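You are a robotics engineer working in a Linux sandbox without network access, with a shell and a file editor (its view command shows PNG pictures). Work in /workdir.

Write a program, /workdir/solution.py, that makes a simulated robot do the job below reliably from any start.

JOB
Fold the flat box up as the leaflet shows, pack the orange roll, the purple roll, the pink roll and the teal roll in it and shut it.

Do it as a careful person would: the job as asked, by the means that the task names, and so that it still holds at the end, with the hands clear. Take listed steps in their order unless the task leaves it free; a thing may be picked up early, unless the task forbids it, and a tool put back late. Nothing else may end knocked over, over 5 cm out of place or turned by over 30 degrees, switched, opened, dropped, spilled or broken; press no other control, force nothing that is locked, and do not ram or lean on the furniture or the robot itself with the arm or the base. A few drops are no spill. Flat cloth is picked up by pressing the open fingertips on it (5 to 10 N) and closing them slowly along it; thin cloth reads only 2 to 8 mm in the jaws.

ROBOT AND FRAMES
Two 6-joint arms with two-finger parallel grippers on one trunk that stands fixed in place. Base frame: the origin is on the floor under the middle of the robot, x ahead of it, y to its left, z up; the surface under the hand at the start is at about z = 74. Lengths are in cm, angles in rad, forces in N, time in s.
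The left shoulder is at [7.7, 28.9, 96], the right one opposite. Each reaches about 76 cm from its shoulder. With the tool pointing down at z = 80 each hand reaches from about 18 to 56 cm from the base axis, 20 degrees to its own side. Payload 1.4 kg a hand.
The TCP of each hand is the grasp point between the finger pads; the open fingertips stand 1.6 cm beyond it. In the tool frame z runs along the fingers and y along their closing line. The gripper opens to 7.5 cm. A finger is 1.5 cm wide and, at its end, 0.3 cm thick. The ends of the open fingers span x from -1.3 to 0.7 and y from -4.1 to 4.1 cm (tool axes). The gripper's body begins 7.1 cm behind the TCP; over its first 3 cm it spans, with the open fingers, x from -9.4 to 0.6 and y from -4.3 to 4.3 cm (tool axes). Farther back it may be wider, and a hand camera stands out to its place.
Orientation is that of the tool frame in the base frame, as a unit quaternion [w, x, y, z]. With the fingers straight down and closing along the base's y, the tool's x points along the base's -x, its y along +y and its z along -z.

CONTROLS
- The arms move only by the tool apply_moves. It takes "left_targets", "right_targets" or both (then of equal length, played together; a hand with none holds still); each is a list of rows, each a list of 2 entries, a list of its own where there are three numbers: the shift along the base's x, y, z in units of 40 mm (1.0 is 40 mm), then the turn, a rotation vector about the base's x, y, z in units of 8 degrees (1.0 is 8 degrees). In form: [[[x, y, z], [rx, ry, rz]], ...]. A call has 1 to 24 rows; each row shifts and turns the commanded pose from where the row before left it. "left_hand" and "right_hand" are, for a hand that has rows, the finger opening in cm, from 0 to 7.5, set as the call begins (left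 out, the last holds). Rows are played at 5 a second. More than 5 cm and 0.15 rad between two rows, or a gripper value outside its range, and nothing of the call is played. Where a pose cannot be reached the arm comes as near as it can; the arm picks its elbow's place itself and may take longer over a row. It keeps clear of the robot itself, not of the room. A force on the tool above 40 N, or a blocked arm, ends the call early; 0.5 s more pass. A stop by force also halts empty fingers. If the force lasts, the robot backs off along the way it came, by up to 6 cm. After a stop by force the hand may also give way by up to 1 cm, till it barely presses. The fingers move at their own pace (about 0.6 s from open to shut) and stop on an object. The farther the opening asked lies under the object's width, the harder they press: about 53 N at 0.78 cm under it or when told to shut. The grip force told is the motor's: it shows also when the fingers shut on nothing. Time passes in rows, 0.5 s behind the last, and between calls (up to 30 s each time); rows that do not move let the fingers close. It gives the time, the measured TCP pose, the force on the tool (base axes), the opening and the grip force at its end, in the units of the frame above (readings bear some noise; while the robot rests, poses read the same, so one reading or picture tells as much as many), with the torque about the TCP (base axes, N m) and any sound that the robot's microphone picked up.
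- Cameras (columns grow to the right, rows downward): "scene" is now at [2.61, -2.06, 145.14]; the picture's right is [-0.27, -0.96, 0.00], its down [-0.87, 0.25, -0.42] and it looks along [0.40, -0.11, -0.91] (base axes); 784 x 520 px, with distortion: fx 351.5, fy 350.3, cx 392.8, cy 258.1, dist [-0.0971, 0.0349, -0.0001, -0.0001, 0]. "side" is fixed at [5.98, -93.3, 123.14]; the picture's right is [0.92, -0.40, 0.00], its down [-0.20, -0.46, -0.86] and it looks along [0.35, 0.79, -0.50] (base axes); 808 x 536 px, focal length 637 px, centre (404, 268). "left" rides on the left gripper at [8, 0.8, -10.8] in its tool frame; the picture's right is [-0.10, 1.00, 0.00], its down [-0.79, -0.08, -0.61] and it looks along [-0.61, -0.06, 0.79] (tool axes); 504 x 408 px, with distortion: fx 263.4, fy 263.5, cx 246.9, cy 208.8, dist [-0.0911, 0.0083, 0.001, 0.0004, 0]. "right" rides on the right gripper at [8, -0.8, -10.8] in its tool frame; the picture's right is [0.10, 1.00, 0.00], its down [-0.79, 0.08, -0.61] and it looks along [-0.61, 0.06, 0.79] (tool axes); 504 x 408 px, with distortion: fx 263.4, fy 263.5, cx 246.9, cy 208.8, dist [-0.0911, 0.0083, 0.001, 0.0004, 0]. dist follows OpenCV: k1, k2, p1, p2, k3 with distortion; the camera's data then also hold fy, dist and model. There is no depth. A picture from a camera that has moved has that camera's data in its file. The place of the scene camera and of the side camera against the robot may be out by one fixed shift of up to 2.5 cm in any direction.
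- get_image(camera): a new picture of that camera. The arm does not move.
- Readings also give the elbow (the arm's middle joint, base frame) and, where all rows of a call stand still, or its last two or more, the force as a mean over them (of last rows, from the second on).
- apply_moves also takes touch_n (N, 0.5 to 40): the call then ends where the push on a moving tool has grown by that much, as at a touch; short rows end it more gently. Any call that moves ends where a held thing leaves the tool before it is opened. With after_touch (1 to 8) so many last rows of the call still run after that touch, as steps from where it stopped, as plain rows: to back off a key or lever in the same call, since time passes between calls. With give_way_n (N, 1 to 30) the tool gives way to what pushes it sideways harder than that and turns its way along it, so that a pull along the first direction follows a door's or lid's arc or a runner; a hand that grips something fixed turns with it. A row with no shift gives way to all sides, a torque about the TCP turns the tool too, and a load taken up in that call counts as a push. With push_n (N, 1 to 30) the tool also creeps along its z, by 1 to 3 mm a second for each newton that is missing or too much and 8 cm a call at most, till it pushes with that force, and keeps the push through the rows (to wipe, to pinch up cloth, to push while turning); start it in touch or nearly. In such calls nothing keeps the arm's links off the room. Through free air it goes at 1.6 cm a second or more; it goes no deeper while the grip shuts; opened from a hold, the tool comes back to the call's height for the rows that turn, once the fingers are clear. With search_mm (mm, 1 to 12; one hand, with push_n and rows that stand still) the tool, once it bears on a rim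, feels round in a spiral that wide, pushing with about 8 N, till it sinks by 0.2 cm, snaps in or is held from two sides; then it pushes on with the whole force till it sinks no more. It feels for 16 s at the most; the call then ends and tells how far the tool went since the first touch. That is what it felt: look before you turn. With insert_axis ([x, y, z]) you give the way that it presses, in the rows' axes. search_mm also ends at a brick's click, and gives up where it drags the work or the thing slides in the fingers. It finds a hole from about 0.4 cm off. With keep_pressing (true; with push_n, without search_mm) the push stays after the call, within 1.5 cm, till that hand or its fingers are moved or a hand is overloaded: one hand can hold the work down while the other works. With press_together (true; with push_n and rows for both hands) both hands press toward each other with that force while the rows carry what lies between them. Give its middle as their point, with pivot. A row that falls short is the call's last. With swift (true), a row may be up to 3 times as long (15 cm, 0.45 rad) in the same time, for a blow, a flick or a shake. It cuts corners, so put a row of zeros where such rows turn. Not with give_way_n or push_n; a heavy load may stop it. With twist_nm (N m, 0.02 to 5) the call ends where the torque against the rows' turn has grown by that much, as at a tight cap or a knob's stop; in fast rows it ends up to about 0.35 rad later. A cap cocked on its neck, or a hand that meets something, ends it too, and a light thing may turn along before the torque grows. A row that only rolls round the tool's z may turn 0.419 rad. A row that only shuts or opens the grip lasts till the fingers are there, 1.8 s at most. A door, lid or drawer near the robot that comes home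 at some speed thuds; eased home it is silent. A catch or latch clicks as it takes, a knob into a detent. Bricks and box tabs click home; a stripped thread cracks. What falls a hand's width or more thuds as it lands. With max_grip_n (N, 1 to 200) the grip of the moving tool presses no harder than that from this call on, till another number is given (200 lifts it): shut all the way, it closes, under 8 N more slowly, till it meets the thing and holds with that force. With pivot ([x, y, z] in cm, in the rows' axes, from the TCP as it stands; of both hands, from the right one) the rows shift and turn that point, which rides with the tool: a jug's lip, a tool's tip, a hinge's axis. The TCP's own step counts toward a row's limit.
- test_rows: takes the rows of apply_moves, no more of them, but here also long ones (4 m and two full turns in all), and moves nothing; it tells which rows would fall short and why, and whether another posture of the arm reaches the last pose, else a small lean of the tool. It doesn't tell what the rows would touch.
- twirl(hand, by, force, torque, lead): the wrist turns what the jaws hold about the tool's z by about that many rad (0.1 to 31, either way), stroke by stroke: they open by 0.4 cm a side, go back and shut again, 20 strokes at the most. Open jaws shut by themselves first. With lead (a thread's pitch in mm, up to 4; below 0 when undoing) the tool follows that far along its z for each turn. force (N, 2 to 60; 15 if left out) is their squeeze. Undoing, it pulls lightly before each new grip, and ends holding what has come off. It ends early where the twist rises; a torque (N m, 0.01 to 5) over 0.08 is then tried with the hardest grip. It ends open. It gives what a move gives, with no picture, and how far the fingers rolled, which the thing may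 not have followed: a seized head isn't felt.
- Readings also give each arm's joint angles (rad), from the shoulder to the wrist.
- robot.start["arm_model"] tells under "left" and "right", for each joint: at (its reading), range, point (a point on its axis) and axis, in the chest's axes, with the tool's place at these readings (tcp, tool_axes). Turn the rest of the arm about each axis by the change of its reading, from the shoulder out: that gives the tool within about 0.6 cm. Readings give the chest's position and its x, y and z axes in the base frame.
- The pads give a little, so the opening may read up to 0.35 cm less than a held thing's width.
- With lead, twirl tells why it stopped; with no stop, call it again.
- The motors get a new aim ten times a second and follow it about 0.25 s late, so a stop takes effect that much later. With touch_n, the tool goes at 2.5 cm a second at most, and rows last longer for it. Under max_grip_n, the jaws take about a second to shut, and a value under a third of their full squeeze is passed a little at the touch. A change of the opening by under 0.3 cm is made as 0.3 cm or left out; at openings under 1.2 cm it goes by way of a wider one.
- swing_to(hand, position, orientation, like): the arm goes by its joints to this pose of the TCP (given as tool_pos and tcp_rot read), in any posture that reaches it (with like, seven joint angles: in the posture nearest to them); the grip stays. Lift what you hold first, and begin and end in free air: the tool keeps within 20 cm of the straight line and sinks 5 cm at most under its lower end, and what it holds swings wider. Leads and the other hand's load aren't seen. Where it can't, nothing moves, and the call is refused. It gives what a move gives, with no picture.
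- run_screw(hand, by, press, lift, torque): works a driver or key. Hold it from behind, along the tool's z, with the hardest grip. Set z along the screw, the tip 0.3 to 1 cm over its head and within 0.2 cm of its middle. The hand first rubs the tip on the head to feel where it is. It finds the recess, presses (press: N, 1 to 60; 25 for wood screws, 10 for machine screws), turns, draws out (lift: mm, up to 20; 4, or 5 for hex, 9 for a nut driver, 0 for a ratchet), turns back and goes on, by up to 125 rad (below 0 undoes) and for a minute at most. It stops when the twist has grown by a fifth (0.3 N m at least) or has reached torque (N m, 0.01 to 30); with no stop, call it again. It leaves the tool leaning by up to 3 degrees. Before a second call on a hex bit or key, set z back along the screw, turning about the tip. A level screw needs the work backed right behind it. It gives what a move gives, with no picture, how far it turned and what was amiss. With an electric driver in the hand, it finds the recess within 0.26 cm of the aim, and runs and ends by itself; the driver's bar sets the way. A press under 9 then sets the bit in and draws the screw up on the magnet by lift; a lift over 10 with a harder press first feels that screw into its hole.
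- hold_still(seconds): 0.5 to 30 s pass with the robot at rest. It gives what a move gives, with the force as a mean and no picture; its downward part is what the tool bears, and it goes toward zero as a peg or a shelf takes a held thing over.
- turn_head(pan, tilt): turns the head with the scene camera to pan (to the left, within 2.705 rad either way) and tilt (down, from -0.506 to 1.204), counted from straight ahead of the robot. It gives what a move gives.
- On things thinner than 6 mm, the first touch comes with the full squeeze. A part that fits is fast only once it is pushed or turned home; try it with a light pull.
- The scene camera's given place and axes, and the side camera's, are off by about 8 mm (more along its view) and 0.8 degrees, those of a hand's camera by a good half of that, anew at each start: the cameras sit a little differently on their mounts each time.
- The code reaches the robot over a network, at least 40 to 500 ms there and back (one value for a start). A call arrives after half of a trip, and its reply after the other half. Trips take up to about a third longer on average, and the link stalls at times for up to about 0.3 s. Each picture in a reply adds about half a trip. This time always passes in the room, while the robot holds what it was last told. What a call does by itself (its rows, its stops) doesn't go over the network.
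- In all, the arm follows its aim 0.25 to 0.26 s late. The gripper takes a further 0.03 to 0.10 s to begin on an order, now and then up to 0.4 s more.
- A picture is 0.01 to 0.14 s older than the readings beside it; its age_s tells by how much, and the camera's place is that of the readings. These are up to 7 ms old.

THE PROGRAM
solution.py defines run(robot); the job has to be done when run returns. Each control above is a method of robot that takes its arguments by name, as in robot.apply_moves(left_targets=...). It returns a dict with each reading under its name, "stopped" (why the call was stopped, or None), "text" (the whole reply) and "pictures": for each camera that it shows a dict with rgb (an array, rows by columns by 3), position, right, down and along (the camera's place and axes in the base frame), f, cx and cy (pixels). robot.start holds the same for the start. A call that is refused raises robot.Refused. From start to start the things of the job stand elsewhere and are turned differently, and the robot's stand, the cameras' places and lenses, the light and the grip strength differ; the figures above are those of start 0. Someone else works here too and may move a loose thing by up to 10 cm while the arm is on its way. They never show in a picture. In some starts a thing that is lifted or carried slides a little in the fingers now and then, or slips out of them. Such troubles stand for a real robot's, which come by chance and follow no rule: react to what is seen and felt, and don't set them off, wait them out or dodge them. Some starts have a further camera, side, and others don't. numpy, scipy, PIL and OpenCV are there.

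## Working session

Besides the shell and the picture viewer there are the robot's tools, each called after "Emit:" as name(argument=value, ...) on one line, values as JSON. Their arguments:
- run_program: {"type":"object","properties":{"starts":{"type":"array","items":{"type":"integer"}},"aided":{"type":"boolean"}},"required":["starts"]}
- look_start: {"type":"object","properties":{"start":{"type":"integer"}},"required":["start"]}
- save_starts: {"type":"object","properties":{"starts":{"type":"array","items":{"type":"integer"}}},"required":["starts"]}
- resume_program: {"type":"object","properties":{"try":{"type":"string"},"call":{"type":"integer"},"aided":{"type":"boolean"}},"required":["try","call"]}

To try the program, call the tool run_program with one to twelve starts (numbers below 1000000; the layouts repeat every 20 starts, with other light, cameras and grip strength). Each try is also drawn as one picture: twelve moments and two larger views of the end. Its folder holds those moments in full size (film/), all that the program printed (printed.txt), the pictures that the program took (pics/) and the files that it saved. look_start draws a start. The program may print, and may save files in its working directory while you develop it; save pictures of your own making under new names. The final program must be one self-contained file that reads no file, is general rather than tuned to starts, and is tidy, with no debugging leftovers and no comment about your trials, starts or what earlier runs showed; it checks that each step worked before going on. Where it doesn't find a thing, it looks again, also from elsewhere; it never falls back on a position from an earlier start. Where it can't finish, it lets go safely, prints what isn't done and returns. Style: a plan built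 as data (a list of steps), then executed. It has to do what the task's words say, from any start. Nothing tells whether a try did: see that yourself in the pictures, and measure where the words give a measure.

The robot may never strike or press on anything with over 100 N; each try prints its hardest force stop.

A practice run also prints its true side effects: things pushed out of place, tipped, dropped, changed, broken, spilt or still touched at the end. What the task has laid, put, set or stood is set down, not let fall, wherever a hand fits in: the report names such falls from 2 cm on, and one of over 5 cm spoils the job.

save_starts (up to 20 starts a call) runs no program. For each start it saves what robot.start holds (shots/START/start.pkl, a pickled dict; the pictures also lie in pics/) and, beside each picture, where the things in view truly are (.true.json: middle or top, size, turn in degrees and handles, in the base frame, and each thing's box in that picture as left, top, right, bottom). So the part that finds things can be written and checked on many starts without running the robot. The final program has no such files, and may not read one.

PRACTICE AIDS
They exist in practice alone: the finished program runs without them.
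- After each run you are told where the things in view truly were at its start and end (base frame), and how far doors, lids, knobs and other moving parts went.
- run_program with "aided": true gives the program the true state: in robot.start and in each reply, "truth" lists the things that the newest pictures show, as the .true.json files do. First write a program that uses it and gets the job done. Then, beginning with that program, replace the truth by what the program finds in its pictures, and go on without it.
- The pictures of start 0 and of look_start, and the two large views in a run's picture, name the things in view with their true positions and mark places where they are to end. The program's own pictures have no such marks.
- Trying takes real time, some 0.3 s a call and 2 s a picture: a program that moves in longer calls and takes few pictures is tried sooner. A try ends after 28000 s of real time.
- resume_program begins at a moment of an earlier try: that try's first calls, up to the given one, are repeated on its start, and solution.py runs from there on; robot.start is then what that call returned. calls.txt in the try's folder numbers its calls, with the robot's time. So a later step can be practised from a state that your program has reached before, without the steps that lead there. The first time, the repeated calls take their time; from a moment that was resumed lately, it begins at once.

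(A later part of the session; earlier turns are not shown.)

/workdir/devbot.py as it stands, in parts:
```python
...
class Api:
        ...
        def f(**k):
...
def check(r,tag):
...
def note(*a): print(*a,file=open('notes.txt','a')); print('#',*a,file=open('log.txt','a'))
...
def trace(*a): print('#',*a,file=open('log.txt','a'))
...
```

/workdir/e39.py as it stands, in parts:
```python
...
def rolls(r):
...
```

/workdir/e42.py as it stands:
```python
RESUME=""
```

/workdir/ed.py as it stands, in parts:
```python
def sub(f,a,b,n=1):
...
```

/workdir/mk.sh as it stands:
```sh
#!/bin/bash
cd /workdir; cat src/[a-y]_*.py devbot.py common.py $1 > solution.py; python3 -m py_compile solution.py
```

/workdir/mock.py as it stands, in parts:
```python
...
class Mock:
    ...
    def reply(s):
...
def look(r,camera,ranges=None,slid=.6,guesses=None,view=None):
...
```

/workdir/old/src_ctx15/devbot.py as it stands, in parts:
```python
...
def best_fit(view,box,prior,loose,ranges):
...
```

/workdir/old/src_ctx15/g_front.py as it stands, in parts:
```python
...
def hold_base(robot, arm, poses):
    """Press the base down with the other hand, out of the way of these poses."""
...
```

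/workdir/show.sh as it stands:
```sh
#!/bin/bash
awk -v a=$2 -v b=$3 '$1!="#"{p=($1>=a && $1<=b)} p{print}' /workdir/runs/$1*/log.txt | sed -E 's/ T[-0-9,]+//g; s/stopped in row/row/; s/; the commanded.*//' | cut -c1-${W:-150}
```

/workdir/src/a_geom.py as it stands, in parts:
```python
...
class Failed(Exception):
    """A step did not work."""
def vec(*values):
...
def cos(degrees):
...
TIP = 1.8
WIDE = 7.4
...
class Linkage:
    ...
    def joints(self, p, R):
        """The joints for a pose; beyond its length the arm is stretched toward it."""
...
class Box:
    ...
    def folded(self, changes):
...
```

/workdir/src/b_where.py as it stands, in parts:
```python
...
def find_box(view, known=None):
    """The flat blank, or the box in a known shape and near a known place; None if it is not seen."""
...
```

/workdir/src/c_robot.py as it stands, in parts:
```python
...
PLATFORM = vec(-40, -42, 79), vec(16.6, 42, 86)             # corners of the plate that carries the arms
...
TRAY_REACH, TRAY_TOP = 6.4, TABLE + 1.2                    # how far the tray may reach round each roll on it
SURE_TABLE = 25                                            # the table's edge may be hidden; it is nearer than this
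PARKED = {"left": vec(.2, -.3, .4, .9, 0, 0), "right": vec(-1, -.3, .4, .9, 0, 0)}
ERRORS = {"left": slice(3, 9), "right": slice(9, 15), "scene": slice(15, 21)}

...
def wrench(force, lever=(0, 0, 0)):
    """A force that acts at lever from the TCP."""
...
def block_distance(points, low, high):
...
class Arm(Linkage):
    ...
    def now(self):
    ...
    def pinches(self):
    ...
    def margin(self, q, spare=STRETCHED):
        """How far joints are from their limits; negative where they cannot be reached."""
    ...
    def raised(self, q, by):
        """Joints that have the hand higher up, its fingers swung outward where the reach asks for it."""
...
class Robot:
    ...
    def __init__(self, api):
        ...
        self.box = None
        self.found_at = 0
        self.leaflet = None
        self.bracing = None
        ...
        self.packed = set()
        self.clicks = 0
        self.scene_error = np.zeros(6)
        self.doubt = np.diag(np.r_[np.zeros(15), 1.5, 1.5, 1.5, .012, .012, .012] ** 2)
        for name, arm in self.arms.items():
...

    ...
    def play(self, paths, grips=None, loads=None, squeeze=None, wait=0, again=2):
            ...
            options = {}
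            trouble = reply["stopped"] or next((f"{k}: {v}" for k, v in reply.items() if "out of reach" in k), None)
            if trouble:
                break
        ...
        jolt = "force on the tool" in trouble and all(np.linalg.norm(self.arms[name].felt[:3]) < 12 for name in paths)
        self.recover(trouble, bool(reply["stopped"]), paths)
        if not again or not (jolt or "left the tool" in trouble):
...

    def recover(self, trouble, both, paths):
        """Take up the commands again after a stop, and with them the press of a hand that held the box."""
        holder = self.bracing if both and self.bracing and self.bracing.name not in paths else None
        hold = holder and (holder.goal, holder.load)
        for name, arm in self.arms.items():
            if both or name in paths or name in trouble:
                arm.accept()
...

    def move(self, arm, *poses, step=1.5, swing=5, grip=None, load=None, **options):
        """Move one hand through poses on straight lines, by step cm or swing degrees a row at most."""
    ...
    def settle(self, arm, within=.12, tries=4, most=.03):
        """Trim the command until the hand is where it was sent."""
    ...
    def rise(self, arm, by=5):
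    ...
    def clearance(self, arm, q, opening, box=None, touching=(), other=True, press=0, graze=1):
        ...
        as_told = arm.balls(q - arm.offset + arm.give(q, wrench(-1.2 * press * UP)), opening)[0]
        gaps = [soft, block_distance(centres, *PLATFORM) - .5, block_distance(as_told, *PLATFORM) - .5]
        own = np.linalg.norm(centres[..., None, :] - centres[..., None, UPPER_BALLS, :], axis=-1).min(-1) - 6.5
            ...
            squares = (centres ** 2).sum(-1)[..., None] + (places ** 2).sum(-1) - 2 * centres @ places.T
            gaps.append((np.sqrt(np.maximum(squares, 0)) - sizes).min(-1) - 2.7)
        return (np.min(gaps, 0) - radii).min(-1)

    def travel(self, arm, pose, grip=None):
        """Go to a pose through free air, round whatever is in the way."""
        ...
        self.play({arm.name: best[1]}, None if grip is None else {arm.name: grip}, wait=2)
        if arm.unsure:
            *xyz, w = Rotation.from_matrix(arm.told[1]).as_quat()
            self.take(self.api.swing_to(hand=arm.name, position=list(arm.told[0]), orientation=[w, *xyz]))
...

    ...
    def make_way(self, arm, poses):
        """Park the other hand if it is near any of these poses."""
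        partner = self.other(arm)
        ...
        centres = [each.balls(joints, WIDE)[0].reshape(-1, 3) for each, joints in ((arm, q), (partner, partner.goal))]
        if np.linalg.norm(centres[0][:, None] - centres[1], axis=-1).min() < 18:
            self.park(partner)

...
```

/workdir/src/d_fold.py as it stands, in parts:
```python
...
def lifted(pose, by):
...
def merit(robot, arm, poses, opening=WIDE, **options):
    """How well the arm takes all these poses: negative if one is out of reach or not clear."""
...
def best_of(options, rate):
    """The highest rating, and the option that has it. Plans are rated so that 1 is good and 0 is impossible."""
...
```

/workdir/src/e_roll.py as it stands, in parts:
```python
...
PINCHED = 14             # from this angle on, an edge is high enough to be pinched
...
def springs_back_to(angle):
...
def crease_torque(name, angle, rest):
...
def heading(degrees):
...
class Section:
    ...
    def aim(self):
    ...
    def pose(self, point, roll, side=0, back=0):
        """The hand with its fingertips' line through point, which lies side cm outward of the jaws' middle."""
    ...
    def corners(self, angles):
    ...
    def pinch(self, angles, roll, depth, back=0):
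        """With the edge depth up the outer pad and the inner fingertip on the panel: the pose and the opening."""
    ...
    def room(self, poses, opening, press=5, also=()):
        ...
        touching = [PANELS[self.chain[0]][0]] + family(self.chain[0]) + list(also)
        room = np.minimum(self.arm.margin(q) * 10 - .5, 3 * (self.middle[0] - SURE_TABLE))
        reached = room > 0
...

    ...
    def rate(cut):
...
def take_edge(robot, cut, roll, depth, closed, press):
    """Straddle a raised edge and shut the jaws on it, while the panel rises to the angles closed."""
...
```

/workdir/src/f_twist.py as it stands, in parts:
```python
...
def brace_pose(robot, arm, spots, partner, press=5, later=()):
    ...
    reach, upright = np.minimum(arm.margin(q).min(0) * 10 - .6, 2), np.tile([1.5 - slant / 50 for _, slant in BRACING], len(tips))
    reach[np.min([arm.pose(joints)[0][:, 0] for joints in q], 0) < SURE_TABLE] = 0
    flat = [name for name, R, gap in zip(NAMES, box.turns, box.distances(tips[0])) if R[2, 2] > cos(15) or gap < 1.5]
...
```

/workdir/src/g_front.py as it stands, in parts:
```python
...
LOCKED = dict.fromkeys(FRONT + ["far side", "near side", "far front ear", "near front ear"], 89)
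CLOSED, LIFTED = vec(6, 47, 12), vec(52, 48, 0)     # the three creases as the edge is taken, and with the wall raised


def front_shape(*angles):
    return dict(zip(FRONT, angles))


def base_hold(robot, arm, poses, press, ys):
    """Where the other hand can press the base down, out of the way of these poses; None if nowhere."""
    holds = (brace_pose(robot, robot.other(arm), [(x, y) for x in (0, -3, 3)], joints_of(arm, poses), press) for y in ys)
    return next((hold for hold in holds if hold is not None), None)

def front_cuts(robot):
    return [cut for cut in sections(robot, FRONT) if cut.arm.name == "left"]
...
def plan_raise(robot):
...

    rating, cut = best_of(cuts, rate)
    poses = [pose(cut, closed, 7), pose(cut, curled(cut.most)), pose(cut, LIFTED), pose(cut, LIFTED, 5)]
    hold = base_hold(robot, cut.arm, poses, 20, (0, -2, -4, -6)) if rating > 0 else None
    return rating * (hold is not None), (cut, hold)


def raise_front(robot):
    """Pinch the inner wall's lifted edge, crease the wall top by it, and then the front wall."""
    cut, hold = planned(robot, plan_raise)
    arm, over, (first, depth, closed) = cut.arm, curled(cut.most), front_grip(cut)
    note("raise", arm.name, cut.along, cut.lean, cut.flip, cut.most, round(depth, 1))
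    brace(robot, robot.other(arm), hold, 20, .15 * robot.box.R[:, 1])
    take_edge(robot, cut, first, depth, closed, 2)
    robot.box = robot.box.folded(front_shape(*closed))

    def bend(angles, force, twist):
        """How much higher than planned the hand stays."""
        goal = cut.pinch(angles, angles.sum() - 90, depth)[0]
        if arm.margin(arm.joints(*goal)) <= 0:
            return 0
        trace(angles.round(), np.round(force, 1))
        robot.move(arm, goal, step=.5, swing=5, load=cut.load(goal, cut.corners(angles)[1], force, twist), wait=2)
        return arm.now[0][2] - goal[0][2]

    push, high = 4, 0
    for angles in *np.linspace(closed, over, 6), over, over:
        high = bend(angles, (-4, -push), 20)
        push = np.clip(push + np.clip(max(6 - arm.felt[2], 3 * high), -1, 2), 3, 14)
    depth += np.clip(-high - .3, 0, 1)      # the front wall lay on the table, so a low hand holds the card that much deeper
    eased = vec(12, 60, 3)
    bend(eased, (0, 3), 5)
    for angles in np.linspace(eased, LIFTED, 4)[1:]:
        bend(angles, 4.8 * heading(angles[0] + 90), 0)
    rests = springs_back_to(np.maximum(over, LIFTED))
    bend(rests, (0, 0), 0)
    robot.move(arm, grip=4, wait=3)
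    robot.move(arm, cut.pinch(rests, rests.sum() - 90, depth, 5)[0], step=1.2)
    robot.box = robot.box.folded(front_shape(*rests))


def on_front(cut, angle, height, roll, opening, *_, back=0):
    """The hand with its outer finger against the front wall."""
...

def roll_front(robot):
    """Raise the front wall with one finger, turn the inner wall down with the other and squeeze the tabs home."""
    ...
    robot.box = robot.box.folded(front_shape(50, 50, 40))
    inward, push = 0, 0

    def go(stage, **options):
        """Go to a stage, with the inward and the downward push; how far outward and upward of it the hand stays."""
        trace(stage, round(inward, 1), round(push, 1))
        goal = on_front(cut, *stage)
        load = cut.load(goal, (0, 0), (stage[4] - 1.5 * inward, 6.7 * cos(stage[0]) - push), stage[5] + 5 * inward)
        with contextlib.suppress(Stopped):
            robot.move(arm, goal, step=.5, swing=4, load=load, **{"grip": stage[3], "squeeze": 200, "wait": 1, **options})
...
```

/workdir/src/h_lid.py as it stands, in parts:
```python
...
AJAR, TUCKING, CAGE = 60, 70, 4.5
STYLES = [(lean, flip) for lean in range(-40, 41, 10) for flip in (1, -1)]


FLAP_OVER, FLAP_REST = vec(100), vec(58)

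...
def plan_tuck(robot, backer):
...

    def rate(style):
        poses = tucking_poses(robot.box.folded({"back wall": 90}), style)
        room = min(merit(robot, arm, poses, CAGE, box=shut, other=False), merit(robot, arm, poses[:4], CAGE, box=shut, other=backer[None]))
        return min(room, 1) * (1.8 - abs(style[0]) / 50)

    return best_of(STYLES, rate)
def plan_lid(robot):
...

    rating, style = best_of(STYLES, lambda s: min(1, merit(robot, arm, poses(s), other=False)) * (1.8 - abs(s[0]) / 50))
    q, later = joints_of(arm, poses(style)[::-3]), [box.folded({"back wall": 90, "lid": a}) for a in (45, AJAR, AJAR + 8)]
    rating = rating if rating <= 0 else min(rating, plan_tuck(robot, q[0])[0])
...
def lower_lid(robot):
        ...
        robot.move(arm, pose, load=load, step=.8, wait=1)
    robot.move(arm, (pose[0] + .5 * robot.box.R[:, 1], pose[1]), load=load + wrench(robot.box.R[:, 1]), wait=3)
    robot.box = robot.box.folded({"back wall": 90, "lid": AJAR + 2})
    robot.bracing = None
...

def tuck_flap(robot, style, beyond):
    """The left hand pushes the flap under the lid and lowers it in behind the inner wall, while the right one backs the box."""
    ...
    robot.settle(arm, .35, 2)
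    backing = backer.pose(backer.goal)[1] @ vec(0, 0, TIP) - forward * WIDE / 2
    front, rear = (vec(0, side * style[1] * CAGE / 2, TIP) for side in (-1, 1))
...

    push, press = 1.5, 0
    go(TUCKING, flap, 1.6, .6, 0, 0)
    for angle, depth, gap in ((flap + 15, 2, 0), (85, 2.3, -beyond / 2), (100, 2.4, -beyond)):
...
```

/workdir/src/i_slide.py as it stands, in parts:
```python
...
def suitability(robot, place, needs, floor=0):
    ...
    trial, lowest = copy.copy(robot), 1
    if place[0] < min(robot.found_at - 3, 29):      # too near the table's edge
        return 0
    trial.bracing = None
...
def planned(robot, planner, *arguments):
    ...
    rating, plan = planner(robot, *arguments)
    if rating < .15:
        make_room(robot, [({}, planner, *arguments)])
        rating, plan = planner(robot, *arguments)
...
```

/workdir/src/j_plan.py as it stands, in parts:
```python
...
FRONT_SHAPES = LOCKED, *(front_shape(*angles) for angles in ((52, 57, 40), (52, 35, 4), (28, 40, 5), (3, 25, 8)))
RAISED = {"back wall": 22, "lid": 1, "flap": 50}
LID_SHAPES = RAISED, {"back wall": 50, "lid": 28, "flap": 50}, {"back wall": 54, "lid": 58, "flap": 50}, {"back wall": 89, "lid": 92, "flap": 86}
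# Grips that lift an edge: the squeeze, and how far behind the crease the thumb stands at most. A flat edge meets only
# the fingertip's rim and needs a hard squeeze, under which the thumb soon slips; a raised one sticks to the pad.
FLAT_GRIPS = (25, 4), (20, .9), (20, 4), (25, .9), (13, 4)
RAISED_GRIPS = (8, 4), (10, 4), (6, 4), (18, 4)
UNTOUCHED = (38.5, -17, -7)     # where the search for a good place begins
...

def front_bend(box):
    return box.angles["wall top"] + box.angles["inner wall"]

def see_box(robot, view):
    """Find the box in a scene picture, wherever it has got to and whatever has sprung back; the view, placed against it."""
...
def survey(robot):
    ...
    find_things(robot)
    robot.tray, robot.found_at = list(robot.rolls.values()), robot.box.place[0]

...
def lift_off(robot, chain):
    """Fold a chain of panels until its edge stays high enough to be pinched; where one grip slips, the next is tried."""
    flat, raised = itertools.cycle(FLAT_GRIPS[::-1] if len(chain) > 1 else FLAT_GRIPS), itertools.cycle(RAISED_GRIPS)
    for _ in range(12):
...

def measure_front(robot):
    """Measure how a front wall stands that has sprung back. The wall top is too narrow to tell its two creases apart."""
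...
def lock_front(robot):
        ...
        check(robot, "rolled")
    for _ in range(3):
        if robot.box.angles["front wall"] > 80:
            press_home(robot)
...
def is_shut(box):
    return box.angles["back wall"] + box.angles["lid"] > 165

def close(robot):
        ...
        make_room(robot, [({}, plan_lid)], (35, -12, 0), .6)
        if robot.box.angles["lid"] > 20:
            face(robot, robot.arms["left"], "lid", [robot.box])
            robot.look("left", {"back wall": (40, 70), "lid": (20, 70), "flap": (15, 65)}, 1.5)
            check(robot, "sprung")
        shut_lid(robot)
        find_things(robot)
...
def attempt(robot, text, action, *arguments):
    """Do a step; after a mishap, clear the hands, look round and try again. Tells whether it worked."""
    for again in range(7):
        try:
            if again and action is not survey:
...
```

```bash
cd /workdir && W=150 ./show.sh 110_start6 1140 1158; echo; W=150 ./show.sh 110_start9 1362 1377; grep -n "TEXT\|KEY" runs/110_start11/notes.txt | head; W=170 ./show.sh 110_start11 351 355
```

```text
1140 lower_lid:1971 R7 e0.4,-0.5,-0.4 r-1,0,0 F3,-2,0 o7.4g0 | lid7 B39.5,-10.6,-3.0
1141 lower_lid:1971 R7 e0.3,-0.7,-0.3 r-1,0,0 F4,-3,0 o7.4g0 | lid9
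1142 lower_lid:1971 R6 e0.2,-0.1,0.1 r0,0,0 F4,-2,0 o7.4g0 | 
1143 lower_lid:1971 R4 e0.2,0.2,0.1 r1,0,0 F4,-1,0 o7.4g0 | 
1144 lower_lid:1971 R3 e0.2,0.1,0.0 r1,0,0 F5,-1,0 o7.4g0 | 
1145 lower_lid:1971 R4 e0.1,0.0,0.2 r0,0,0 F1,-2,2 o7.4g0 | lid12
1146 lower_lid:1971 R4 e0.0,-0.1,0.1 r0,0,0 F1,-3,2 o7.4g0 | lid18
1147 lower_lid:1971 R4 e0.0,-0.2,0.1 r0,0,0 F0,-2,2 o7.4g0 | bw91 lid22
1148 lower_lid:1971 R4 e0.0,-0.1,0.2 r0,0,0 F0,-2,4 o7.4g0 | lid28
1149 lower_lid:1971 R4 e0.1,0.2,0.3 r1,0,0 F0,0,4 o7.4g1 | fbe90 lid35
1150 lower_lid:1971 R3 e-0.1,0.4,0.2 r1,0,0 F0,-1,5 o7.4g1 | lid42
1151 lower_lid:1971 R3 e-0.1,-0.4,-0.2 r-2,0,0 F0,-2,3 o7.4g0 | lid53
1152 lower_lid:1972 R4 e-0.1,-0.6,-0.3 r-2,0,0 F0,-3,2 o7.4g0 | lid54
1153 lower_lid:1975 L4 e-1.6,1.4,-2.2 r4,4,0 F0,3,-2 o0.0g8 | 
1154 lower_lid:1977 L6 e0.0,0.1,-0.5 r0,0,0 F3,-1,-1 o0.0g8 | lid52 B39.7,-10.2,-3.0
1155 travel:917 L24 e2.7,0.5,10.9 r-11,-4,-1 F-6,6,-4 o4.5g0 d13/0.25/0.27 | 
1156 travel:917 L10 e-0.5,0.0,-0.6 r1,1,0 F1,0,1 o4.5g0 | 
# look left 190/242 -0.8,-1.0,0.1 -0.3,0.1,-2.1 [684, 674]
# 1157 tuck (10, -1) bw91/90 lid52/50 flap50/57 B40,-10,-3 d0.1,0.2,-0.9
# FAILED the left arm cannot reach there
# 1157 failed B40,-10,-3 d0.1,0.2,-0.9
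1158 clear_hands:2208 L5 e-0.6,0.1,-0.8 r1,1,0 F-2,1,0 o7.4g0 |  B39.8,-9.9,-3.0

1362 lower_lid:1971 R6 e-0.4,0.1,-0.2 r-1,-1,0 F4,-2,0 o7.4g0 | 
1363 lower_lid:1971 R4 e-0.3,0.3,0.0 r0,-1,0 F4,-1,0 o7.4g0 | 
1364 lower_lid:1971 R4 e-0.6,0.1,-0.1 r0,0,0 F0,-1,2 o7.4g0 | lid15
1365 lower_lid:1971 R4 e-0.7,0.1,-0.1 r0,0,0 F0,-1,2 o7.4g0 | bw91 lid21
1366 lower_lid:1971 R4 e-0.6,0.2,0.1 r0,0,0 F-1,-1,2 o7.4g0 | lid27
1367 lower_lid:1971 R4 e-0.5,0.3,0.0 r0,0,-1 F1,-2,3 o7.5g0 | lid33
1368 lower_lid:1971 R3 e-0.5,0.4,0.1 r0,0,0 F0,0,3 o7.5g0 | lid39
1369 lower_lid:1971 R3 e-0.5,0.6,-0.1 r0,0,0 F1,0,3 o7.5g0 | fbe90 lid48
1370 lower_lid:1971 R3 e-0.5,0.6,0.0 r0,0,0 F0,1,5 o7.5g0 | lid54
1371 lower_lid:1971 R3 e-0.6,-0.3,-0.7 r-3,0,-1 F-1,-1,2 o7.4g0 | lid64
1372 lower_lid:1972 R4 e-0.6,-0.2,-0.6 r-2,0,0 F-1,-2,2 o7.4g0 | lid65
1373 lower_lid:1975 L4 e-0.1,-0.1,0.0 r0,0,0 F2,-1,-3 o0.0g40 | 
1374 lower_lid:1977 L6 e0.6,-0.3,0.0 r0,-1,1 F3,-1,-3 o0.0g40 | lid64
1375 travel:917 L24 e16.2,2.6,21.6 r-27,-43,4 F1,0,1 o4.5g0 d25/0.90/0.61 | 
1376 travel:917 L14 e-0.2,-0.1,0.0 r0,1,0 F-5,5,-2 o4.5g0 | 
# look left 166/174 0.1,-0.6,0.0 -0.1,-0.1,0.6 [740]
# 1377 tuck (0, -1) bw91/90 lid64/61 flap49/53 B38,-10,0 d-0.2,0.6,0.9
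351 bear:1091 R1 e0.2,0.3,-0.1 r0,0,0 F-5,0,21 o5.9g9 | ns19
352 bear:1091 R2 e0.1,0.2,0.0 r0,0,0 F-6,0,23 o5.9g5 | ns26
353 bear:1091 R1 e1.0,0.4,-0.2 r1,-3,0 F-4,0,3 o5.5g0 | ns7 B38.2,-23.3,-5.0
354 bear:1091 R3 e-0.5,-0.4,0.8 r-2,0,0 F1,0,-2 o6.1g0 | 
355 bear:1091 R3 e-1.2,-1.0,2.1 r-3,2,0 F0,1,-2 o6.1g0 | 
```

```bash
cd /workdir && cp -r src old/src_ctx22 && cat ed.py && grep -n "SURE_TABLE\|found_at" src/*.py devbot.py mock.py | cut -c1-170 && cat > p2.py <<'E'
from ed import *
# A: resets that come without a stop
sub('c_robot','''            trouble = reply["stopped"] or next((f"{k}: {v}" for k, v in reply.items() if "out of reach" in k), None)
''','''            stop = reply["stopped"] or next((line for line in reply["text"].splitlines() if "commanded pose is now" in line), None)
            trouble = stop or next((f"{k}: {v}" for k, v in reply.items() if "out of reach" in k), None)
''')
sub('c_robot','''self.recover(trouble, bool(reply["stopped"]), paths)''','''self.recover(trouble, bool(stop), paths)''')
sub('c_robot','''        if arm.unsure:
''','''        if arm.unsure or np.linalg.norm(arm.now[0] - arm.pose(arm.goal)[0]) > 1.9:
''')
# C: more room after the guard has stepped in
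sub('c_robot','''        hold = holder and (holder.goal, holder.load)
''','''        hold = holder and (holder.goal, holder.load)
        self.wary += .6 * ("would meet" in trouble)
''')
sub('c_robot','''        self.clicks = 0
''','''        self.clicks = 0
        self.wary = 0       # further room to the robot itself, once its own guard has stepped in
''')
sub('c_robot','''block_distance(centres, *PLATFORM) - .5, block_distance(as_told, *PLATFORM) - .5]''','''np.minimum(block_distance(centres, *PLATFORM), block_distance(as_told, *PLATFORM)) - .7 - self.wary]''')
sub('c_robot','''.min(-1) - 2.7)''','''.min(-1) - 2.7 - self.wary)''')
# B: the table's edge
sub('c_robot','''SURE_TABLE = 25                                            # the table's edge may be hidden; it is nearer than this
''','''SURE_TABLE = 25                                            # the table's edge may be hidden; it is nearer than this
NEAREST = 28                                               # the box's middle is kept at least so far from the robot
''')
sub('c_robot','''        self.found_at = 0
''','''        self.brink = SURE_TABLE
''')
sub('e_roll','self.middle[0] - SURE_TABLE','self.middle[0] - self.robot.brink')
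sub('f_twist','< SURE_TABLE] = 0','< robot.brink] = 0')
sub('i_slide','''    if place[0] < min(robot.found_at - 3, 29):      # too near the table's edge
''','''    if place[0] < NEAREST:
''')
sub('i_slide','''    if rating < .15:
''','''    if rating < .15 or robot.box.place[0] < NEAREST:
''')
sub('j_plan','''robot.tray, robot.found_at = list(robot.rolls.values()), robot.box.place[0]''','''robot.tray, robot.brink = list(robot.rolls.values()), min(SURE_TABLE, robot.box.place[0] - 7)''')
sub('j_plan','''    for again in range(7):
''','''    robot.wary = 0
    for again in range(7):
''')
E
python3 p2.py; grep -h "KEY\|would meet" runs/110_start{14,0,5,7,9,1}/notes.txt | cut -c1-260 | sort | uniq | head -12; grep -rh "commanded pose is now" runs/110*/notes.txt runs/110*/printed.txt | cut -c1-220 | head -4
```

```text
def sub(f,a,b,n=1):
    f=f if '/' in f or f.endswith('.py') else [x for x in __import__('glob').glob('/workdir/src/'+f+'*.py')][0]
    s=open(f).read(); assert s.count(a)>=1,(f,a); assert n==0 or s.count(a)==1,('many',f,a); open(f,'w').write(s.replace(a,b))
def cut(f,a,b,new):
    "replace from the start of a up to the start of b"
    f=f if '/' in f or f.endswith('.py') else [x for x in __import__('glob').glob('/workdir/src/'+f+'*.py')][0]
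    s=open(f).read(); assert s.count(a)==1,(f,a,s.count(a)); i=s.index(a); j=s.index(b,i) if b else len(s); open(f,'w').write(s[:i]+new+s[j:])
src/c_robot.py:14:SURE_TABLE = 25                                            # the table's edge may be hidden; it is nearer than this
src/c_robot.py:139:        self.found_at = 0
src/e_roll.py:123:        room = np.minimum(self.arm.margin(q) * 10 - .5, 3 * (self.middle[0] - SURE_TABLE))
src/f_twist.py:28:    reach[np.min([arm.pose(joints)[0][:, 0] for joints in q], 0) < SURE_TABLE] = 0
src/i_slide.py:85:    if place[0] < min(robot.found_at - 3, 29):      # too near the table's edge
src/j_plan.py:78:    robot.tray, robot.found_at = list(robot.rolls.values()), robot.box.place[0]
devbot.py:36:        r.clicks=0; r.carrying=None; r.found_at=30; r.box=st['box'] and Box(*st['box']); r.__dict__.update(st['rest']); r.bracing=r.arms.get(st.get('bracing'
FAILED left hand out of reach, approached as far as the arm can: row 4 (row 4: the arm would meet the other arm; short by 0.8 cm and 0.0 rad)
FAILED right hand out of reach, approached as far as the arm can: row 1 (row 1: the arm would meet the robot's body; short by 0.7 cm and 0.017 rad)
FAILED right hand out of reach, approached as far as the arm can: row 1 (row 1: the arm would meet the robot's body; short by 0.8 cm and 0.035 rad)
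FAILED right hand out of reach, approached as far as the arm can: row 2 (row 2: the arm would meet the robot's body; short by 0.5 cm and 0.0 rad)
FAILED right hand out of reach, approached as far as the arm can: row 4 (row 4: the arm would meet the robot's body; short by 0.4 cm and 0.0 rad)
KEY 1002 left hand out of reach, approached as far as the arm can row 4 (row 4: the arm would meet the other arm; short by 0.8 cm and 0.0 rad)
KEY 366 right hand out of reach, approached as far as the arm can row 4 (row 4: the arm would meet the robot's body; short by 0.4 cm and 0.0 rad)
KEY 378 right hand out of reach, approached as far as the arm can row 2 (row 2: the arm would meet the robot's body; short by 0.5 cm and 0.017 rad)
KEY 392 right hand out of reach, approached as far as the arm can row 4 (row 4: the arm would meet the robot's body; short by 0.4 cm and 0.0 rad)
KEY 409 right hand out of reach, approached as far as the arm can row 2 (row 2: the arm would meet the robot's body; short by 0.5 cm and 0.0 rad)
KEY 418 right hand out of reach, approached as far as the arm can row 1 (row 1: the arm would meet the robot's body; short by 0.8 cm and 0.035 rad)
KEY 443 right hand out of reach, approached as far as the arm can row 4 (row 4: the arm would meet the robot's body; short by 0.4 cm and 0.0 rad)
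STOP 601 stopped in row 2 (left hand): the held thing left the tool; the commanded pose is now the measured one
STOP 720 stopped in row 2 (right hand): the arm was blocked (hand on something outside); the commanded pose is now the 
STOP 868 stopped in row 2 (left hand): the held thing left the tool; the commanded pose is now the measured one
STOP 872 stopped in row 2 (left hand): the held thing left the tool; the commanded pose is now the measured one
```

```bash
cd /workdir && cat > p3.py <<'E'
from ed import *
sub('c_robot','''        if np.linalg.norm(centres[0][:, None] - centres[1], axis=-1).min() < 18:
''','''        if np.linalg.norm(centres[0][:, None] - centres[1], axis=-1).min() < 18 and not partner.pinches():
''')
sub('c_robot','''"""Park the other hand if it is near any of these poses."""''','''"""Park the other hand if it is near any of these poses and holds no card."""''')
cut('g_front','''    rating, cut = best_of(cuts, rate)
    poses = [pose(cut, closed, 7)''','''def on_front(''','''    rating, cut = best_of(cuts, rate)
    lifting = [pose(cut, EASED), pose(cut, LIFTED), pose(cut, LIFTED, 5)]
    curling = [pose(cut, closed, 7), pose(cut, curled(cut.most))]
    if rating <= 0:
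        return 0, None
    holds = [base_hold(robot, cut.arm, curling + lifting, 20, (0, -2))] * 2
    if holds[0] is None:        # held far back, the base would rise with the front wall
        holds = base_hold(robot, cut.arm, curling + lifting[:1], 20, (-2, -4, -6)), base_hold(robot, cut.arm, lifting, 20, (0, -2, -4))
    return rating * all(hold is not None for hold in holds), (cut, holds)


def raise_front(robot):
    """Pinch the inner wall's lifted edge, crease the wall top by it, and then the front wall."""
    let_go(robot)
    cut, holds = planned(robot, plan_raise)
    arm, over, (first, depth, closed) = cut.arm, curled(cut.most), front_grip(cut)
    note("raise", arm.name, cut.along, cut.lean, cut.flip, cut.most, round(depth, 1))
    hold_base(robot, holds[0])
    take_edge(robot, cut, first, depth, closed, 2)
    robot.box = robot.box.folded(front_shape(*closed))

    def bend(angles, force, twist):
        """How much higher than planned the hand stays."""
        goal = cut.pinch(angles, angles.sum() - 90, depth)[0]
        if arm.margin(arm.joints(*goal)) <= 0:
            return 0
        trace(angles.round(), np.round(force, 1))
        robot.move(arm, goal, step=.5, swing=5, load=cut.load(goal, cut.corners(angles)[1], force, twist), wait=2)
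        return arm.now[0][2] - goal[0][2]

    push, high = 4, 0
    for angles in *np.linspace(closed, over, 6), over, over:
        high = bend(angles, (-4, -push), 20)
        push = np.clip(push + np.clip(max(6 - arm.felt[2], 3 * high), -1, 2), 3, 14)
    depth += np.clip(-high - .3, 0, 1.2)      # the front wall lay on the table, so a low hand holds the card that much deeper
    if holds[1] is not holds[0]:
        bend(EASED, (0, 0), 5)
        hold_base(robot, holds[1])
    bend(EASED, (0, 3), 5)
    for angles in np.linspace(EASED, LIFTED, 4)[1:]:
        bend(angles, 4.8 * heading(angles[0] + 90), 0)
    rests = springs_back_to(np.maximum(over, LIFTED))
    bend(rests, (0, 0), 0)
    robot.move(arm, grip=4, wait=3)
    robot.box = robot.box.folded(front_shape(*rests))
    with contextlib.suppress(Stopped):
        robot.move(arm, cut.pinch(rests, rests.sum() - 90, depth, 5)[0], step=1.2)


''')
sub('g_front','''CLOSED, LIFTED = vec(6, 47, 12), vec(52, 48, 0)     # the three creases as the edge is taken, and with the wall raised
''','''# The three creases as the edge is taken, once the wall top is creased, and with the front wall raised.
CLOSED, EASED, LIFTED = vec(6, 47, 12), vec(12, 60, 3), vec(52, 48, 0)
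''')
sub('g_front','''def front_cuts(robot):''','''def hold_base(robot, pose):
    brace(robot, robot.arms["right"], pose, 20, .15 * robot.box.R[:, 1])


def front_cuts(robot):''')
sub('g_front','''def front_shape(*angles):
    return dict(zip(FRONT, angles))
''','''def front_shape(*angles):
    return dict(zip(FRONT, angles))


def front_bend(box):
    return box.angles["wall top"] + box.angles["inner wall"]
''')
cut('j_plan','def front_bend(box):','def see_box(','')
cut('g_front','''def roll_front(robot):''','''    push = 0
    for stage in ROLLING:''','''def face_front(robot):
    """Bring the left hand before the front wall and measure how that stands."""
    cut, hold = planned(robot, plan_roll)
    note("roll", cut.arm.name, cut.along, cut.lean, cut.flip)
    hold_base(robot, hold)
    robot.travel(cut.arm, on_front(cut, *UNDER, back=6), WIDE)
    guesses = [robot.box.folded(front_shape(wall, 50, inner)) for wall in (8, 25, 48) for inner in (3, 38)]
    robot.look("left", {"front wall": (0, 62), "inner wall": (-30, 70)}, guesses=guesses)
    bend = front_bend(robot.box)        # the wall top is too narrow to tell its two creases apart
    robot.box = robot.box.folded({"wall top": min(bend - 4, 57), "inner wall": max(4, bend - 57)})
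    check(robot, "front")
    cut.aim()
    return cut


def roll_front(robot, cut):
    """Raise the front wall with one finger, turn the inner wall down with the other and squeeze the tabs home."""
    arm = cut.arm
    robot.move(arm, on_front(cut, *UNDER), step=1, wait=1)
    robot.settle(arm, .25)
    robot.box = robot.box.folded(front_shape(50, 50, 40))
    effort, inward, push = 1, 0, 0

    def go(stage, **options):
        """Go to a stage, with the inward and the downward push; how far outward and upward of it the hand stays."""
        trace(stage, round(effort, 2), round(inward, 1), round(push, 1))
        goal = on_front(cut, *stage)
        force = effort * vec(stage[4], 6.7 * cos(stage[0])) - (1.5 * inward, push)
        load = cut.load(goal, (0, 0), force, effort * stage[5] + 5 * inward)
        with contextlib.suppress(Stopped):
            robot.move(arm, goal, step=.5, swing=4, load=load, **{"grip": stage[3], "squeeze": 200, "wait": 1, **options})
        error = arm.now[0] - goal[0] + TIP * (arm.now[1] - goal[1])[:, 2]
        return vec(error @ cut.out, error[2])

    more = 0
    for stage in LIFTING[:2]:
        for _ in range(4):
            effort = .75 * max(crease_torque("front wall", stage[0], cut.rests[0]) / 20, 0) + more
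            behind = go(stage) @ heading(stage[0] - 90)
            more = np.clip(more + .2 * behind, -.2, .7)
            if behind < .5:
                break
    effort = 1
    for stage in LIFTING[2:]:
        for _ in range(4):
            out, up = go(stage)
            astray = up - np.clip(up, -.8, .5)
            push = np.clip(push + np.clip(4 * astray, -1.5, 2.5), -8, 6)
            if out > .35:
                inward = min(inward + min(out, 1), 2)
            elif abs(astray) < .15:
                break
        if max(out, abs(up)) > 1.5:
            raise Failed("the front wall does not rise")
''')
sub('g_front','''    push = 0
    for stage in ROLLING:
        for _ in range(9 if stage[1] < 2.5 else 2):
            up = go(stage)[1]
            if up < .3:
                break
            push = min(push + min(3 * up, 2.5), 22)
''','''    push = max(push, 0)
    for stage in ROLLING:
        for _ in range(9 if stage[1] < 2.5 else 3):
            up = go(stage)[1]
            if up < .3:
                break
            push = min(push + min(3 * up, 2.5), 22)
        if up > 1.8:
            break
''')
cut('j_plan','def measure_front(robot):','''    for _ in range(3):
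        if robot.box.angles["front wall"] > 80:''','''def ready_to_roll(box):
    return box.angles["front wall"] > 13 and front_bend(box) > 38


def lift_front(robot):
    """Crease the front wall and the wall top so far that the inner wall can be rolled in. Returns the hand's place for that."""
    for again in range(4):
        if front_bend(robot.box) > 30:
            make_room(robot, [({}, plan_roll)], (37, -14, -15), .5)
            cut = face_front(robot)
            if ready_to_roll(robot.box):
                return cut
        let_go(robot)
        if front_bend(robot.box) < PINCHED and robot.box.angles["front wall"] < 12:
            make_room(robot, [({}, plan_thumb, FRONT[1:])], (38.5, -15, -10))
            lift_off(robot, FRONT[1:])
        make_room(robot, [({}, plan_raise), (front_shape(25, 45, 0), plan_roll)], (37, -14, -15), .7)
        raise_front(robot)
    raise Failed("the front wall does not stay up")


def lock_front(robot):
    """Roll the inner wall in and press it home. Its tabs click as they go in, and without them the front wall springs back."""
    if robot.box.angles["front wall"] < 80:
        cut = lift_front(robot)
        robot.clicks = 0
        roll_front(robot, cut)
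        find_things(robot)
        check(robot, "rolled")
''')
sub('j_plan','''itertools.cycle(FLAT_GRIPS[::-1] if len(chain) > 1 else FLAT_GRIPS)''','''itertools.cycle(CHAIN_GRIPS if len(chain) > 1 else FLAT_GRIPS)''')
sub('j_plan','''RAISED_GRIPS = (8, 4)''','''CHAIN_GRIPS = (13, 4), (18, 4), (25, 4)         # the thumb must not get onto the narrow wall top
RAISED_GRIPS = (8, 4)''')
E
python3 p3.py; grep -n "def lift_front" -A45 src/j_plan.py | head -5
```

```text
170:def lift_front(robot):
171-    """Crease the front wall and the wall top so far that the inner wall can be rolled in. Returns the hand's place for that."""
172-    for again in range(4):
173-        if front_bend(robot.box) > 30:
174-            make_room(robot, [({}, plan_roll)], (37, -14, -15), .5)
```

```bash
cd /workdir && cat > p4.py <<'E'
from ed import *
sub('j_plan','    for again in range(4):\n        if front_bend','    for _ in range(4):\n        if front_bend')
sub('h_lid','''    rating, style = best_of(STYLES, lambda s: min(1, merit(robot, arm, poses(s), other=False)) * (1.8 - abs(s[0]) / 50))
''','''    def rate(style):
        return min(1, merit(robot, arm, poses(style), box=box.folded(RAISED), other=False)) * (1.8 - abs(style[0]) / 50)

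    rating, style = best_of(STYLES, rate)
''')
sub('j_plan','''RAISED = {"back wall": 22, "lid": 1, "flap": 50}
''','')
sub('h_lid','''STYLES = [(lean, flip) for lean in range(-40, 41, 10) for flip in (1, -1)]


FLAP_OVER''','''STYLES = [(lean, flip) for lean in range(-40, 41, 10) for flip in (1, -1)]
RAISED = {"back wall": 22, "lid": 1, "flap": 50}
FLAP_OVER''')
sub('h_lid','''    robot.move(arm, (pose[0] + .5 * robot.box.R[:, 1], pose[1]), load=load + wrench(robot.box.R[:, 1]), wait=3)
''','''    forward = robot.box.R[:, 1]
    robot.move(arm, load=load + wrench(4 * forward), wait=4)
    gap = (arm.now[0] - pose[0] + TIP * (arm.now[1] - pose[1])[:, 2]) @ forward
    robot.move(arm, (pose[0] + np.clip(gap, .5, 2.2) * forward, pose[1]), load=load + wrench(forward), wait=3)
''')
cut('h_lid','def tuck_flap(robot, style, beyond):','''    backing = backer''','''def tuck_flap(robot, style):
    """The left hand pushes the flap under the lid and lowers it in behind the inner wall, while the right one backs the box."""
    backer, arm = robot.arms["right"], robot.arms["left"]
    flap, forward = min(robot.box.angles["flap"], 55), robot.box.R[:, 1]
    robot.move(arm, lifted(on_corner(robot.box, max(robot.box.angles["lid"], AJAR - 3), flap, 2.3, *style, .6), .5), step=.8, wait=1)
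    robot.settle(arm, .35, 2)
''')
cut('h_lid','''    push, press = 1.5, 0
''',None,'''    push, press, stages = 1.5, 0, [(flap + 15, 2, 0), (85, 2.3, -.2)]
    go(TUCKING, flap, 1.6, .6, 0, 0)
    for beyond in (.55, 1, 1.5, 2):
        for angle, depth, gap in stages + [(100, 2.4, -beyond)]:
            for _ in range(5):
                short, high = go(TUCKING, angle, depth, gap, push, press)
                push = np.clip(push + np.clip(3 * short, -1.5, 1.5), 0, 11)
                press = np.clip(press + np.clip(1.5 * high, -1, 1), -4, 3)
                if short < .25:
                    break
        for lid, depth, more in ((77, 2.4, 1), (81, 2.3, 2), (85, 1.2, 4)):
            high = go(lid, 100, depth, -beyond, push, press + more)[1]
        if high < .5:
            for force in (6, 9, 1):
                go(88, 90, -.1, 0, 0, force)
            break
        stages = []     # the flap's edge stands on the wall top, so it has to be pushed further under
        go(77, 100, 2.4, -beyond, push, press)
    else:
        go(TUCKING, flap, 2, .6, 0, 0)
    robot.rise(arm, 7)
    robot.box = robot.box.folded({"lid": 88, "flap": 86} if high < .5 else {"lid": TUCKING, "flap": flap})
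    return high < .5


def shut_lid(robot):
    arm = robot.arms["left"]
    lower_lid(robot)
    rating, style = plan_tuck(robot, robot.arms["right"].goal)
    if rating <= 0:
        raise Failed("no way to tuck the flap in")
    tucked = False
    for tries in itertools.count():
        robot.travel(arm, tucking_poses(robot.box, style)[0], CAGE)
        robot.look(arm.name, {"lid": (AJAR - 15, 92), "flap": (40, 90)}, 1)
        check(robot, f"tuck {style}")
        if tucked and robot.box.angles["back wall"] + robot.box.angles["lid"] > 165:
            break
        if tries == 3:
            raise Failed("the flap does not go in")
        tucked = tuck_flap(robot, style)
    robot.move(robot.arms["right"], wait=2)
    robot.rise(robot.arms["right"], 8)
    robot.box = robot.box.folded(SHUT)
''')
sub('h_lid','''RAISED = {"back wall": 22, "lid": 1, "flap": 50}
''','''RAISED, SHUT = {"back wall": 22, "lid": 1, "flap": 50}, {"back wall": 87, "lid": 94, "flap": 85}
''')
cut('j_plan','LID_SHAPES = ','# Grips that lift','''LID_SHAPES = RAISED, SHUT, *({**RAISED, "back wall": wall, "lid": lid} for wall, lid in ((50, 28), (54, 58), (85, 82)))
''')
cut('j_plan','''        if robot.box.angles["lid"] > 20:
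            face(''','''        shut_lid(robot)''','')
sub('j_plan','box.angles["lid"] > 165','box.angles["lid"] > 176')
sub('j_plan','''        find_things(robot)
    if not is_shut''','''        find_things(robot)
        check(robot, "shut")
    if not is_shut''')
E
python3 p4.py; sed -i 's/r.found_at=30; /r.brink=25; r.wary=0; /' devbot.py; ./mk.sh e42.py; cat > t39.py <<'E'
from t33 import *
def last(run):
    ns=sorted(int(f[-8:-4]) for f in glob.glob(f'runs/{run}/look_*.pkl')); return ns[-1]
for s in (0,5,16,9,6,1):
    run=f'110_start{s}'; n=last(run)
    v,box,true=load(run,n); sc=[]
    for ch in LID_SHAPES:
        b=box.folded(ch); g=[x for x in (find_box(v,b),b) if x]
        sc.append(max(best_fit(v,x,np.diag(vec(1.5,1.5,.8,.012,.012,.05)**2),{},{}).score for x in g))
    print(run,n,v.rgb.shape,'true',*('%.0f'%true[k] for k in ('back wall','lid','flap')),'|',*('%.0f'%(x-max(sc)) for x in sc))
E
python3 t39.py
```

```text
110_start0 1175 (520, 784, 3) true 87 95 84 | -638 0 -393 -175 -39
110_start5 1011 (520, 784, 3) true 87 95 84 | -664 0 -407 -165 -54
110_start16 1137 (520, 784, 3) true 87 95 84 | -596 0 -376 -142 -28
110_start9 1407 (520, 784, 3) true 86 84 85 | -370 -29 -403 -190 0
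110_start6 1210 (408, 504, 3) true 48 28 50 | -13 -248 0 -11 -274
110_start1 1716 (520, 784, 3) true 53 59 -36 | -594 -280 -385 0 -291
```

```bash
cd /workdir && export OMP_NUM_THREADS=1 OPENBLAS_NUM_THREADS=1; cat mock.py; (timeout 500 python3 mock.py 8 > /tmp/m8.txt 2>&1 &) ; timeout 500 python3 mock.py 7 2>&1 | tail -30 | cut -c1-200; sleep 20; tail -30 /tmp/m8.txt | cut -c1-200
```

```text
"""Dry run without physics or pictures. usage: mock.py start [call]"""
import sys,pickle,json,glob,os,copy,types,numpy as np,cv2
from scipy.spatial.transform import Rotation as Rt
G={'__name__':'sol'}; exec(compile(open('/workdir/solution.py').read(),'solution.py','exec'),G)
def frames():
    f=sys._getframe()
    while f: yield f; f=f.f_back
def inside(n): return next((f for f in frames() if f.f_code.co_name==n),None)
LEAF={0:(60.5,-21,-6),1:(64.5,-30.5,14),2:(60,-29.5,14),3:(67.5,-12,10),4:(59,-20,0),5:(52.5,-15,14),6:(58.5,-25.5,2),7:(55,-24.5,-2),8:(60,-30,4),9:(64,-18,8)}
class Refused(Exception): pass
class Mock:
    Refused=Refused
    def __init__(s,i):
        s.start=st=pickle.load(open(f'/workdir/shots/{i}/start.pkl','rb')); s.T=T={}
        for f in glob.glob(f'/workdir/shots/{i}/pics/*.true.json'):
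            for t in json.load(open(f))['things']: T[t['name']]=t
        st['truth']=[]; s.o={k:copy.deepcopy(v) for k,v in st.items() if k not in('pictures','truth','arm_model')}; s.o['text']=''
        s.rolls={n[:-5]:np.array(t['centre'][:2]) for n,t in T.items() if n.endswith(' roll')}
    def reply(s):
        r=G.get('CUR'); f=inside('land'); s.o['heard']='click, click' if inside('press_home') else None
        for h,a in r.arms.items():
            p,R=a.pose(a.aim); s.o[h+'_tool_pos']=list(p); s.o[h+'_tcp_rot']=list(np.roll(Rt.from_matrix(R).as_quat(),1)); s.o[h+"_force"]=[0,0,8 if f and f.f_locals.get('height',1)<.1 else 0]; s.o[h+'_torque']=[0,0,0]
        s.o['time_s']+=1; s.o['stopped']=None; return dict(s.o)
    def apply_moves(s,**k):
        for h in('left','right'):
            if h+'_hand' in k: assert h+'_targets' in k; s.o[h+'_opening']=k[h+'_hand'] or (5.2 if inside('carry') and not inside('slide') else .9 if inside('roll_front') and not inside('brace') else .2)
            f=inside('fold')
            if f and h+'_targets' in k and 'opening' in f.f_locals and not inside('lift_thumb'): s.o[h+'_opening']=f.f_locals['opening']-f.f_locals['squash']; s.o[h+'_finger_force']=5
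            assert len(k.get(h+'_targets',[]))<=24 and np.isfinite(np.array(k.get(h+'_targets',[0]))).all()
        f=inside('set_down')
        if f and inside('carry'): s.rolls[inside('carry').f_locals['colour']]=(f.f_locals['pose'][0]+f.f_locals['pose'][1]@G['ON_ROLL'])[:2]
        return s.reply()
    def swing_to(s,**k): return s.reply()
    hold_still=turn_head=swing_to
i=int(sys.argv[1]); m=Mock(i); tb=m.T['flat box']; rng=np.random.default_rng(int(os.environ.get('SEED',0)))
def look(r,camera,ranges=None,slid=.6,guesses=None,view=None):
    r.box=r.box or G['Box']((*tb['centre'][:2],(tb['yaw']+360)%360-180))
    if inside('stand_up') and ranges and inside('stand_up').f_locals['name'].endswith('side'): r.box=r.box.folded({n:min(r.box.angles[n],82) for n in ranges})
    if camera!='scene' and not inside('calibrate'): r.box=G['Box'](r.box.place+rng.normal(0,1,3)*[.1,.1,.4]*(5 if inside('slide') else 1),r.box.angles)
G['Robot'].look=look; G['Robot'].view=lambda r,c:None; G['find_box']=lambda v,k:True; G['find_roll']=lambda v,c,*a:None if a else m.rolls[c]
TR=np.mean(list(m.rolls.values()),0); L=LEAF.get(i,(TR[0]+20,TR[1]-33,5)); G['find_leaflet']=lambda v:(np.array([*L[:2],74.]),-G['turn'](G['UP'],L[2])@G['X'])
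os.makedirs(f'/tmp/mock{i}',exist_ok=True); os.chdir(f'/tmp/mock{i}'); G['MOCK']=True; [os.remove(f) for f in glob.glob('*.txt')]
if len(sys.argv)>2:
    H=pickle.load(open(glob.glob(f'/workdir/runs/{G["RESUME"]}*/state.pkl')[0],'rb')); t=[t for t,v in H.items() if pickle.loads(v)['n']==int(sys.argv[2])][0]
    m.start['time_s']=m.o['time_s']=t
G['run'](m)
Trying to pack the orange roll: no free way for the right hand
all done
```

```bash
cd /workdir && sleep 45; cat /tmp/m8.txt; for i in 7 8; do grep -v "^thumb\|^FOLD\|^curl\|^ear\|^cal\|vantage\|measured" /tmp/mock$i/notes.txt | sed -n '/^== 10/,$p' | cut -c1-120 | tr '\n' ';' | sed 's/==/\n==/g' | cut -c1-700; echo; done
```

```text
all done

== 10 fold the front wall up call 321;raise left 0 -30 1 25 1.7;brace right [-0.  -6.   0.3] [-0.3  0.5 -0.8];brace right [-2.9 -0.   0.3] [-0.1  0.7 -0.7];roll left 0 -20 1;brace right [-0.  -4.   0.3] [ 0.2  0.5 -0.8];415 front 38,-18,-2;415 done 19s cpu 18 38,-18,-2;
== 11 roll the inner wall in and lock its tabs call 415;roll left 0 -20 1;416 front 37,-18,-2;448 rolled 37,-18,-2;HEARD 449 click, click;HEARD 450 click, click;HEARD 451 click, click;HEARD 452 click, click;HEARD 453 click, click;HEARD 454 click, click;HEARD 455 click, click;HEARD 456 click, click;HEARD 457 click, click;HEARD 458 click, click;HEARD 459 click, click;HEARD 460 click, click;HEARD 461 click, click;HEARD 462 click, click;HEARD 463 click, click;467 pressed 38,-18,-1;467 done 4s cpu 4 38,-18,-1;
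== 12 fold the far wing in call 467;536 done 8s cpu 8 37,-18,0;
== 13 fold the near wing in call 536;599 done 7s cpu 7 37,-18,0;
== 14 fold the flap in and the back wall up call 599;back right 0 10 -1 63 1.2;brace left [-3.   1.   0.3] [ 0.2 -0.6 -0.7];651 back 37,-18,0;651 done 8s cpu 8 37,-18,0;
== 15 pack the orange roll call 651;pack orange right -21 165 60;FAILED no free way for the right hand;657 failed 37,-18,0;pack orange right -21 165 60;683 done 8s cpu 8 37,-18,1;
== 16 pack the purple roll call 683;pack purple right -7 165 60;696 done 1s cpu 1 37,-18,1;
== 17 pack the pink roll call 696;pack pink left -28 0 345;710 done 1s cpu 1 37,-18,1;
== 18 pack the teal roll call 710;pack teal right -7 45 45;724 done 1s cpu 1 37,-18,1;
== 19 see that all rolls lie at their places call 724;724 done 0s cpu 0 37,-18,1;
== 20 shut the lid call 724;shut (-10, 1);brace left [0.  8.3 4.2] [ 0.  -0.7 -0.7];760 tuck (20, -1) 37,-18,2;773 tuck (20, -1) 37,-18,1;779 shut 37,-18,1;779 done 6s cpu 6 37,-18,1;


== 10 fold the front wall up call 334;room ['plan_thumb'] 0.85 1.02 None;room ['plan_raise', 'plan_roll'] 0 0.59 [ 31.5 -26.  -30. ];slide [ 41.8 -24.5   7.7] [ 31.5 -26.  -30. ] {'right': array([  4., -19.,   0.]), 'left': array([-0., 11.,  0.])};raise left 0 -30 1 25 1.7;brace right [ 0.  -6.   0.3] [-0.4  0.6 -0.7];brace right [ 0.1 -1.9  0.3] [-0.3  0.4 -0.9];roll left 1.5 -30 1;brace right [-0.  -6.   0.3] [-0.4  0.6 -0.7];453 front 31,-25,-30;453 done 40s cpu 40 31,-25,-30;
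== 11 roll the inner wall in and lock its tabs call 453;roll left 1.5 -30 1;454 front 31,-25,-29;487 rolled 31,-25,-29;HEARD 488 click, click;HEARD 489 click, click;HEARD 490 click, click;HEARD 491 click, click;HEARD 492 click, click;HEARD 493 click, click;HEARD 494 click, click;HEARD 495 click, click;HEARD 496 click, click;HEARD 497 click, click;HEARD 498 click, click;HEARD 499 click, click;HEARD 500 click, click;HEARD 501 click, click;HEARD 502 click, click;506 pressed 31,-25,-29;506 done 5s cpu 5 31,-25,-29;
== 12 fold the far wing in call 506;room ['plan_thumb', 'plan_curl', 'plan_thumb'] 0 1.0 [ 39. -16.   0.];slide [ 31.4 -24.9 -29.3] [ 39. -16.   0.] {'right': array([  4., -19.,   0.]), 'left': array([-4.,  4.,  0.])};597 done 8s cpu 8 39,-16,-2;
== 13 fold the near wing in call 597;663 done 7s cpu 7 39,-16,-1;
== 14 fold the flap in and the back wall up call 663;back right 0 10 -1 63 1.2;brace left [-3.   1.   0.3] [ 0.4 -0.5 -0.8];713 back 38,-16,-1;713 done 8s cpu 8 39,-16,-1;
== 15 pack the orange roll call 713;pack orange right 0 45 90;727 done 3s cpu 3 38,-16,0;
== 16 pack the purple roll call 727;pack purple right -7 30 60;739 done 3s cpu 3 38,-16,-1;
== 17 pack the pink roll call 739;pack pink left -28 0 345;753 done 2s cpu 2 38,-16,-2;
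== 18 pack the teal roll call 753;pack teal right -21 30 135;768 done 2s cpu 2 38,-16,-2;
== 19 see that all rolls lie at their places call 768;768 done 0s cpu 0 38,-16,-2;
== 20 shut the lid call 768;shut (-10, 1);brace left [0.  8.3 4.2] [ 0.1 -0.7 -0.7];805 tuck (20, -1) 38,-16,-2;818 tuck (20, -1) 38,-16,-2;824 shut 38,-16,-2;824 done 6s cpu 6 38,-16,-2;
```

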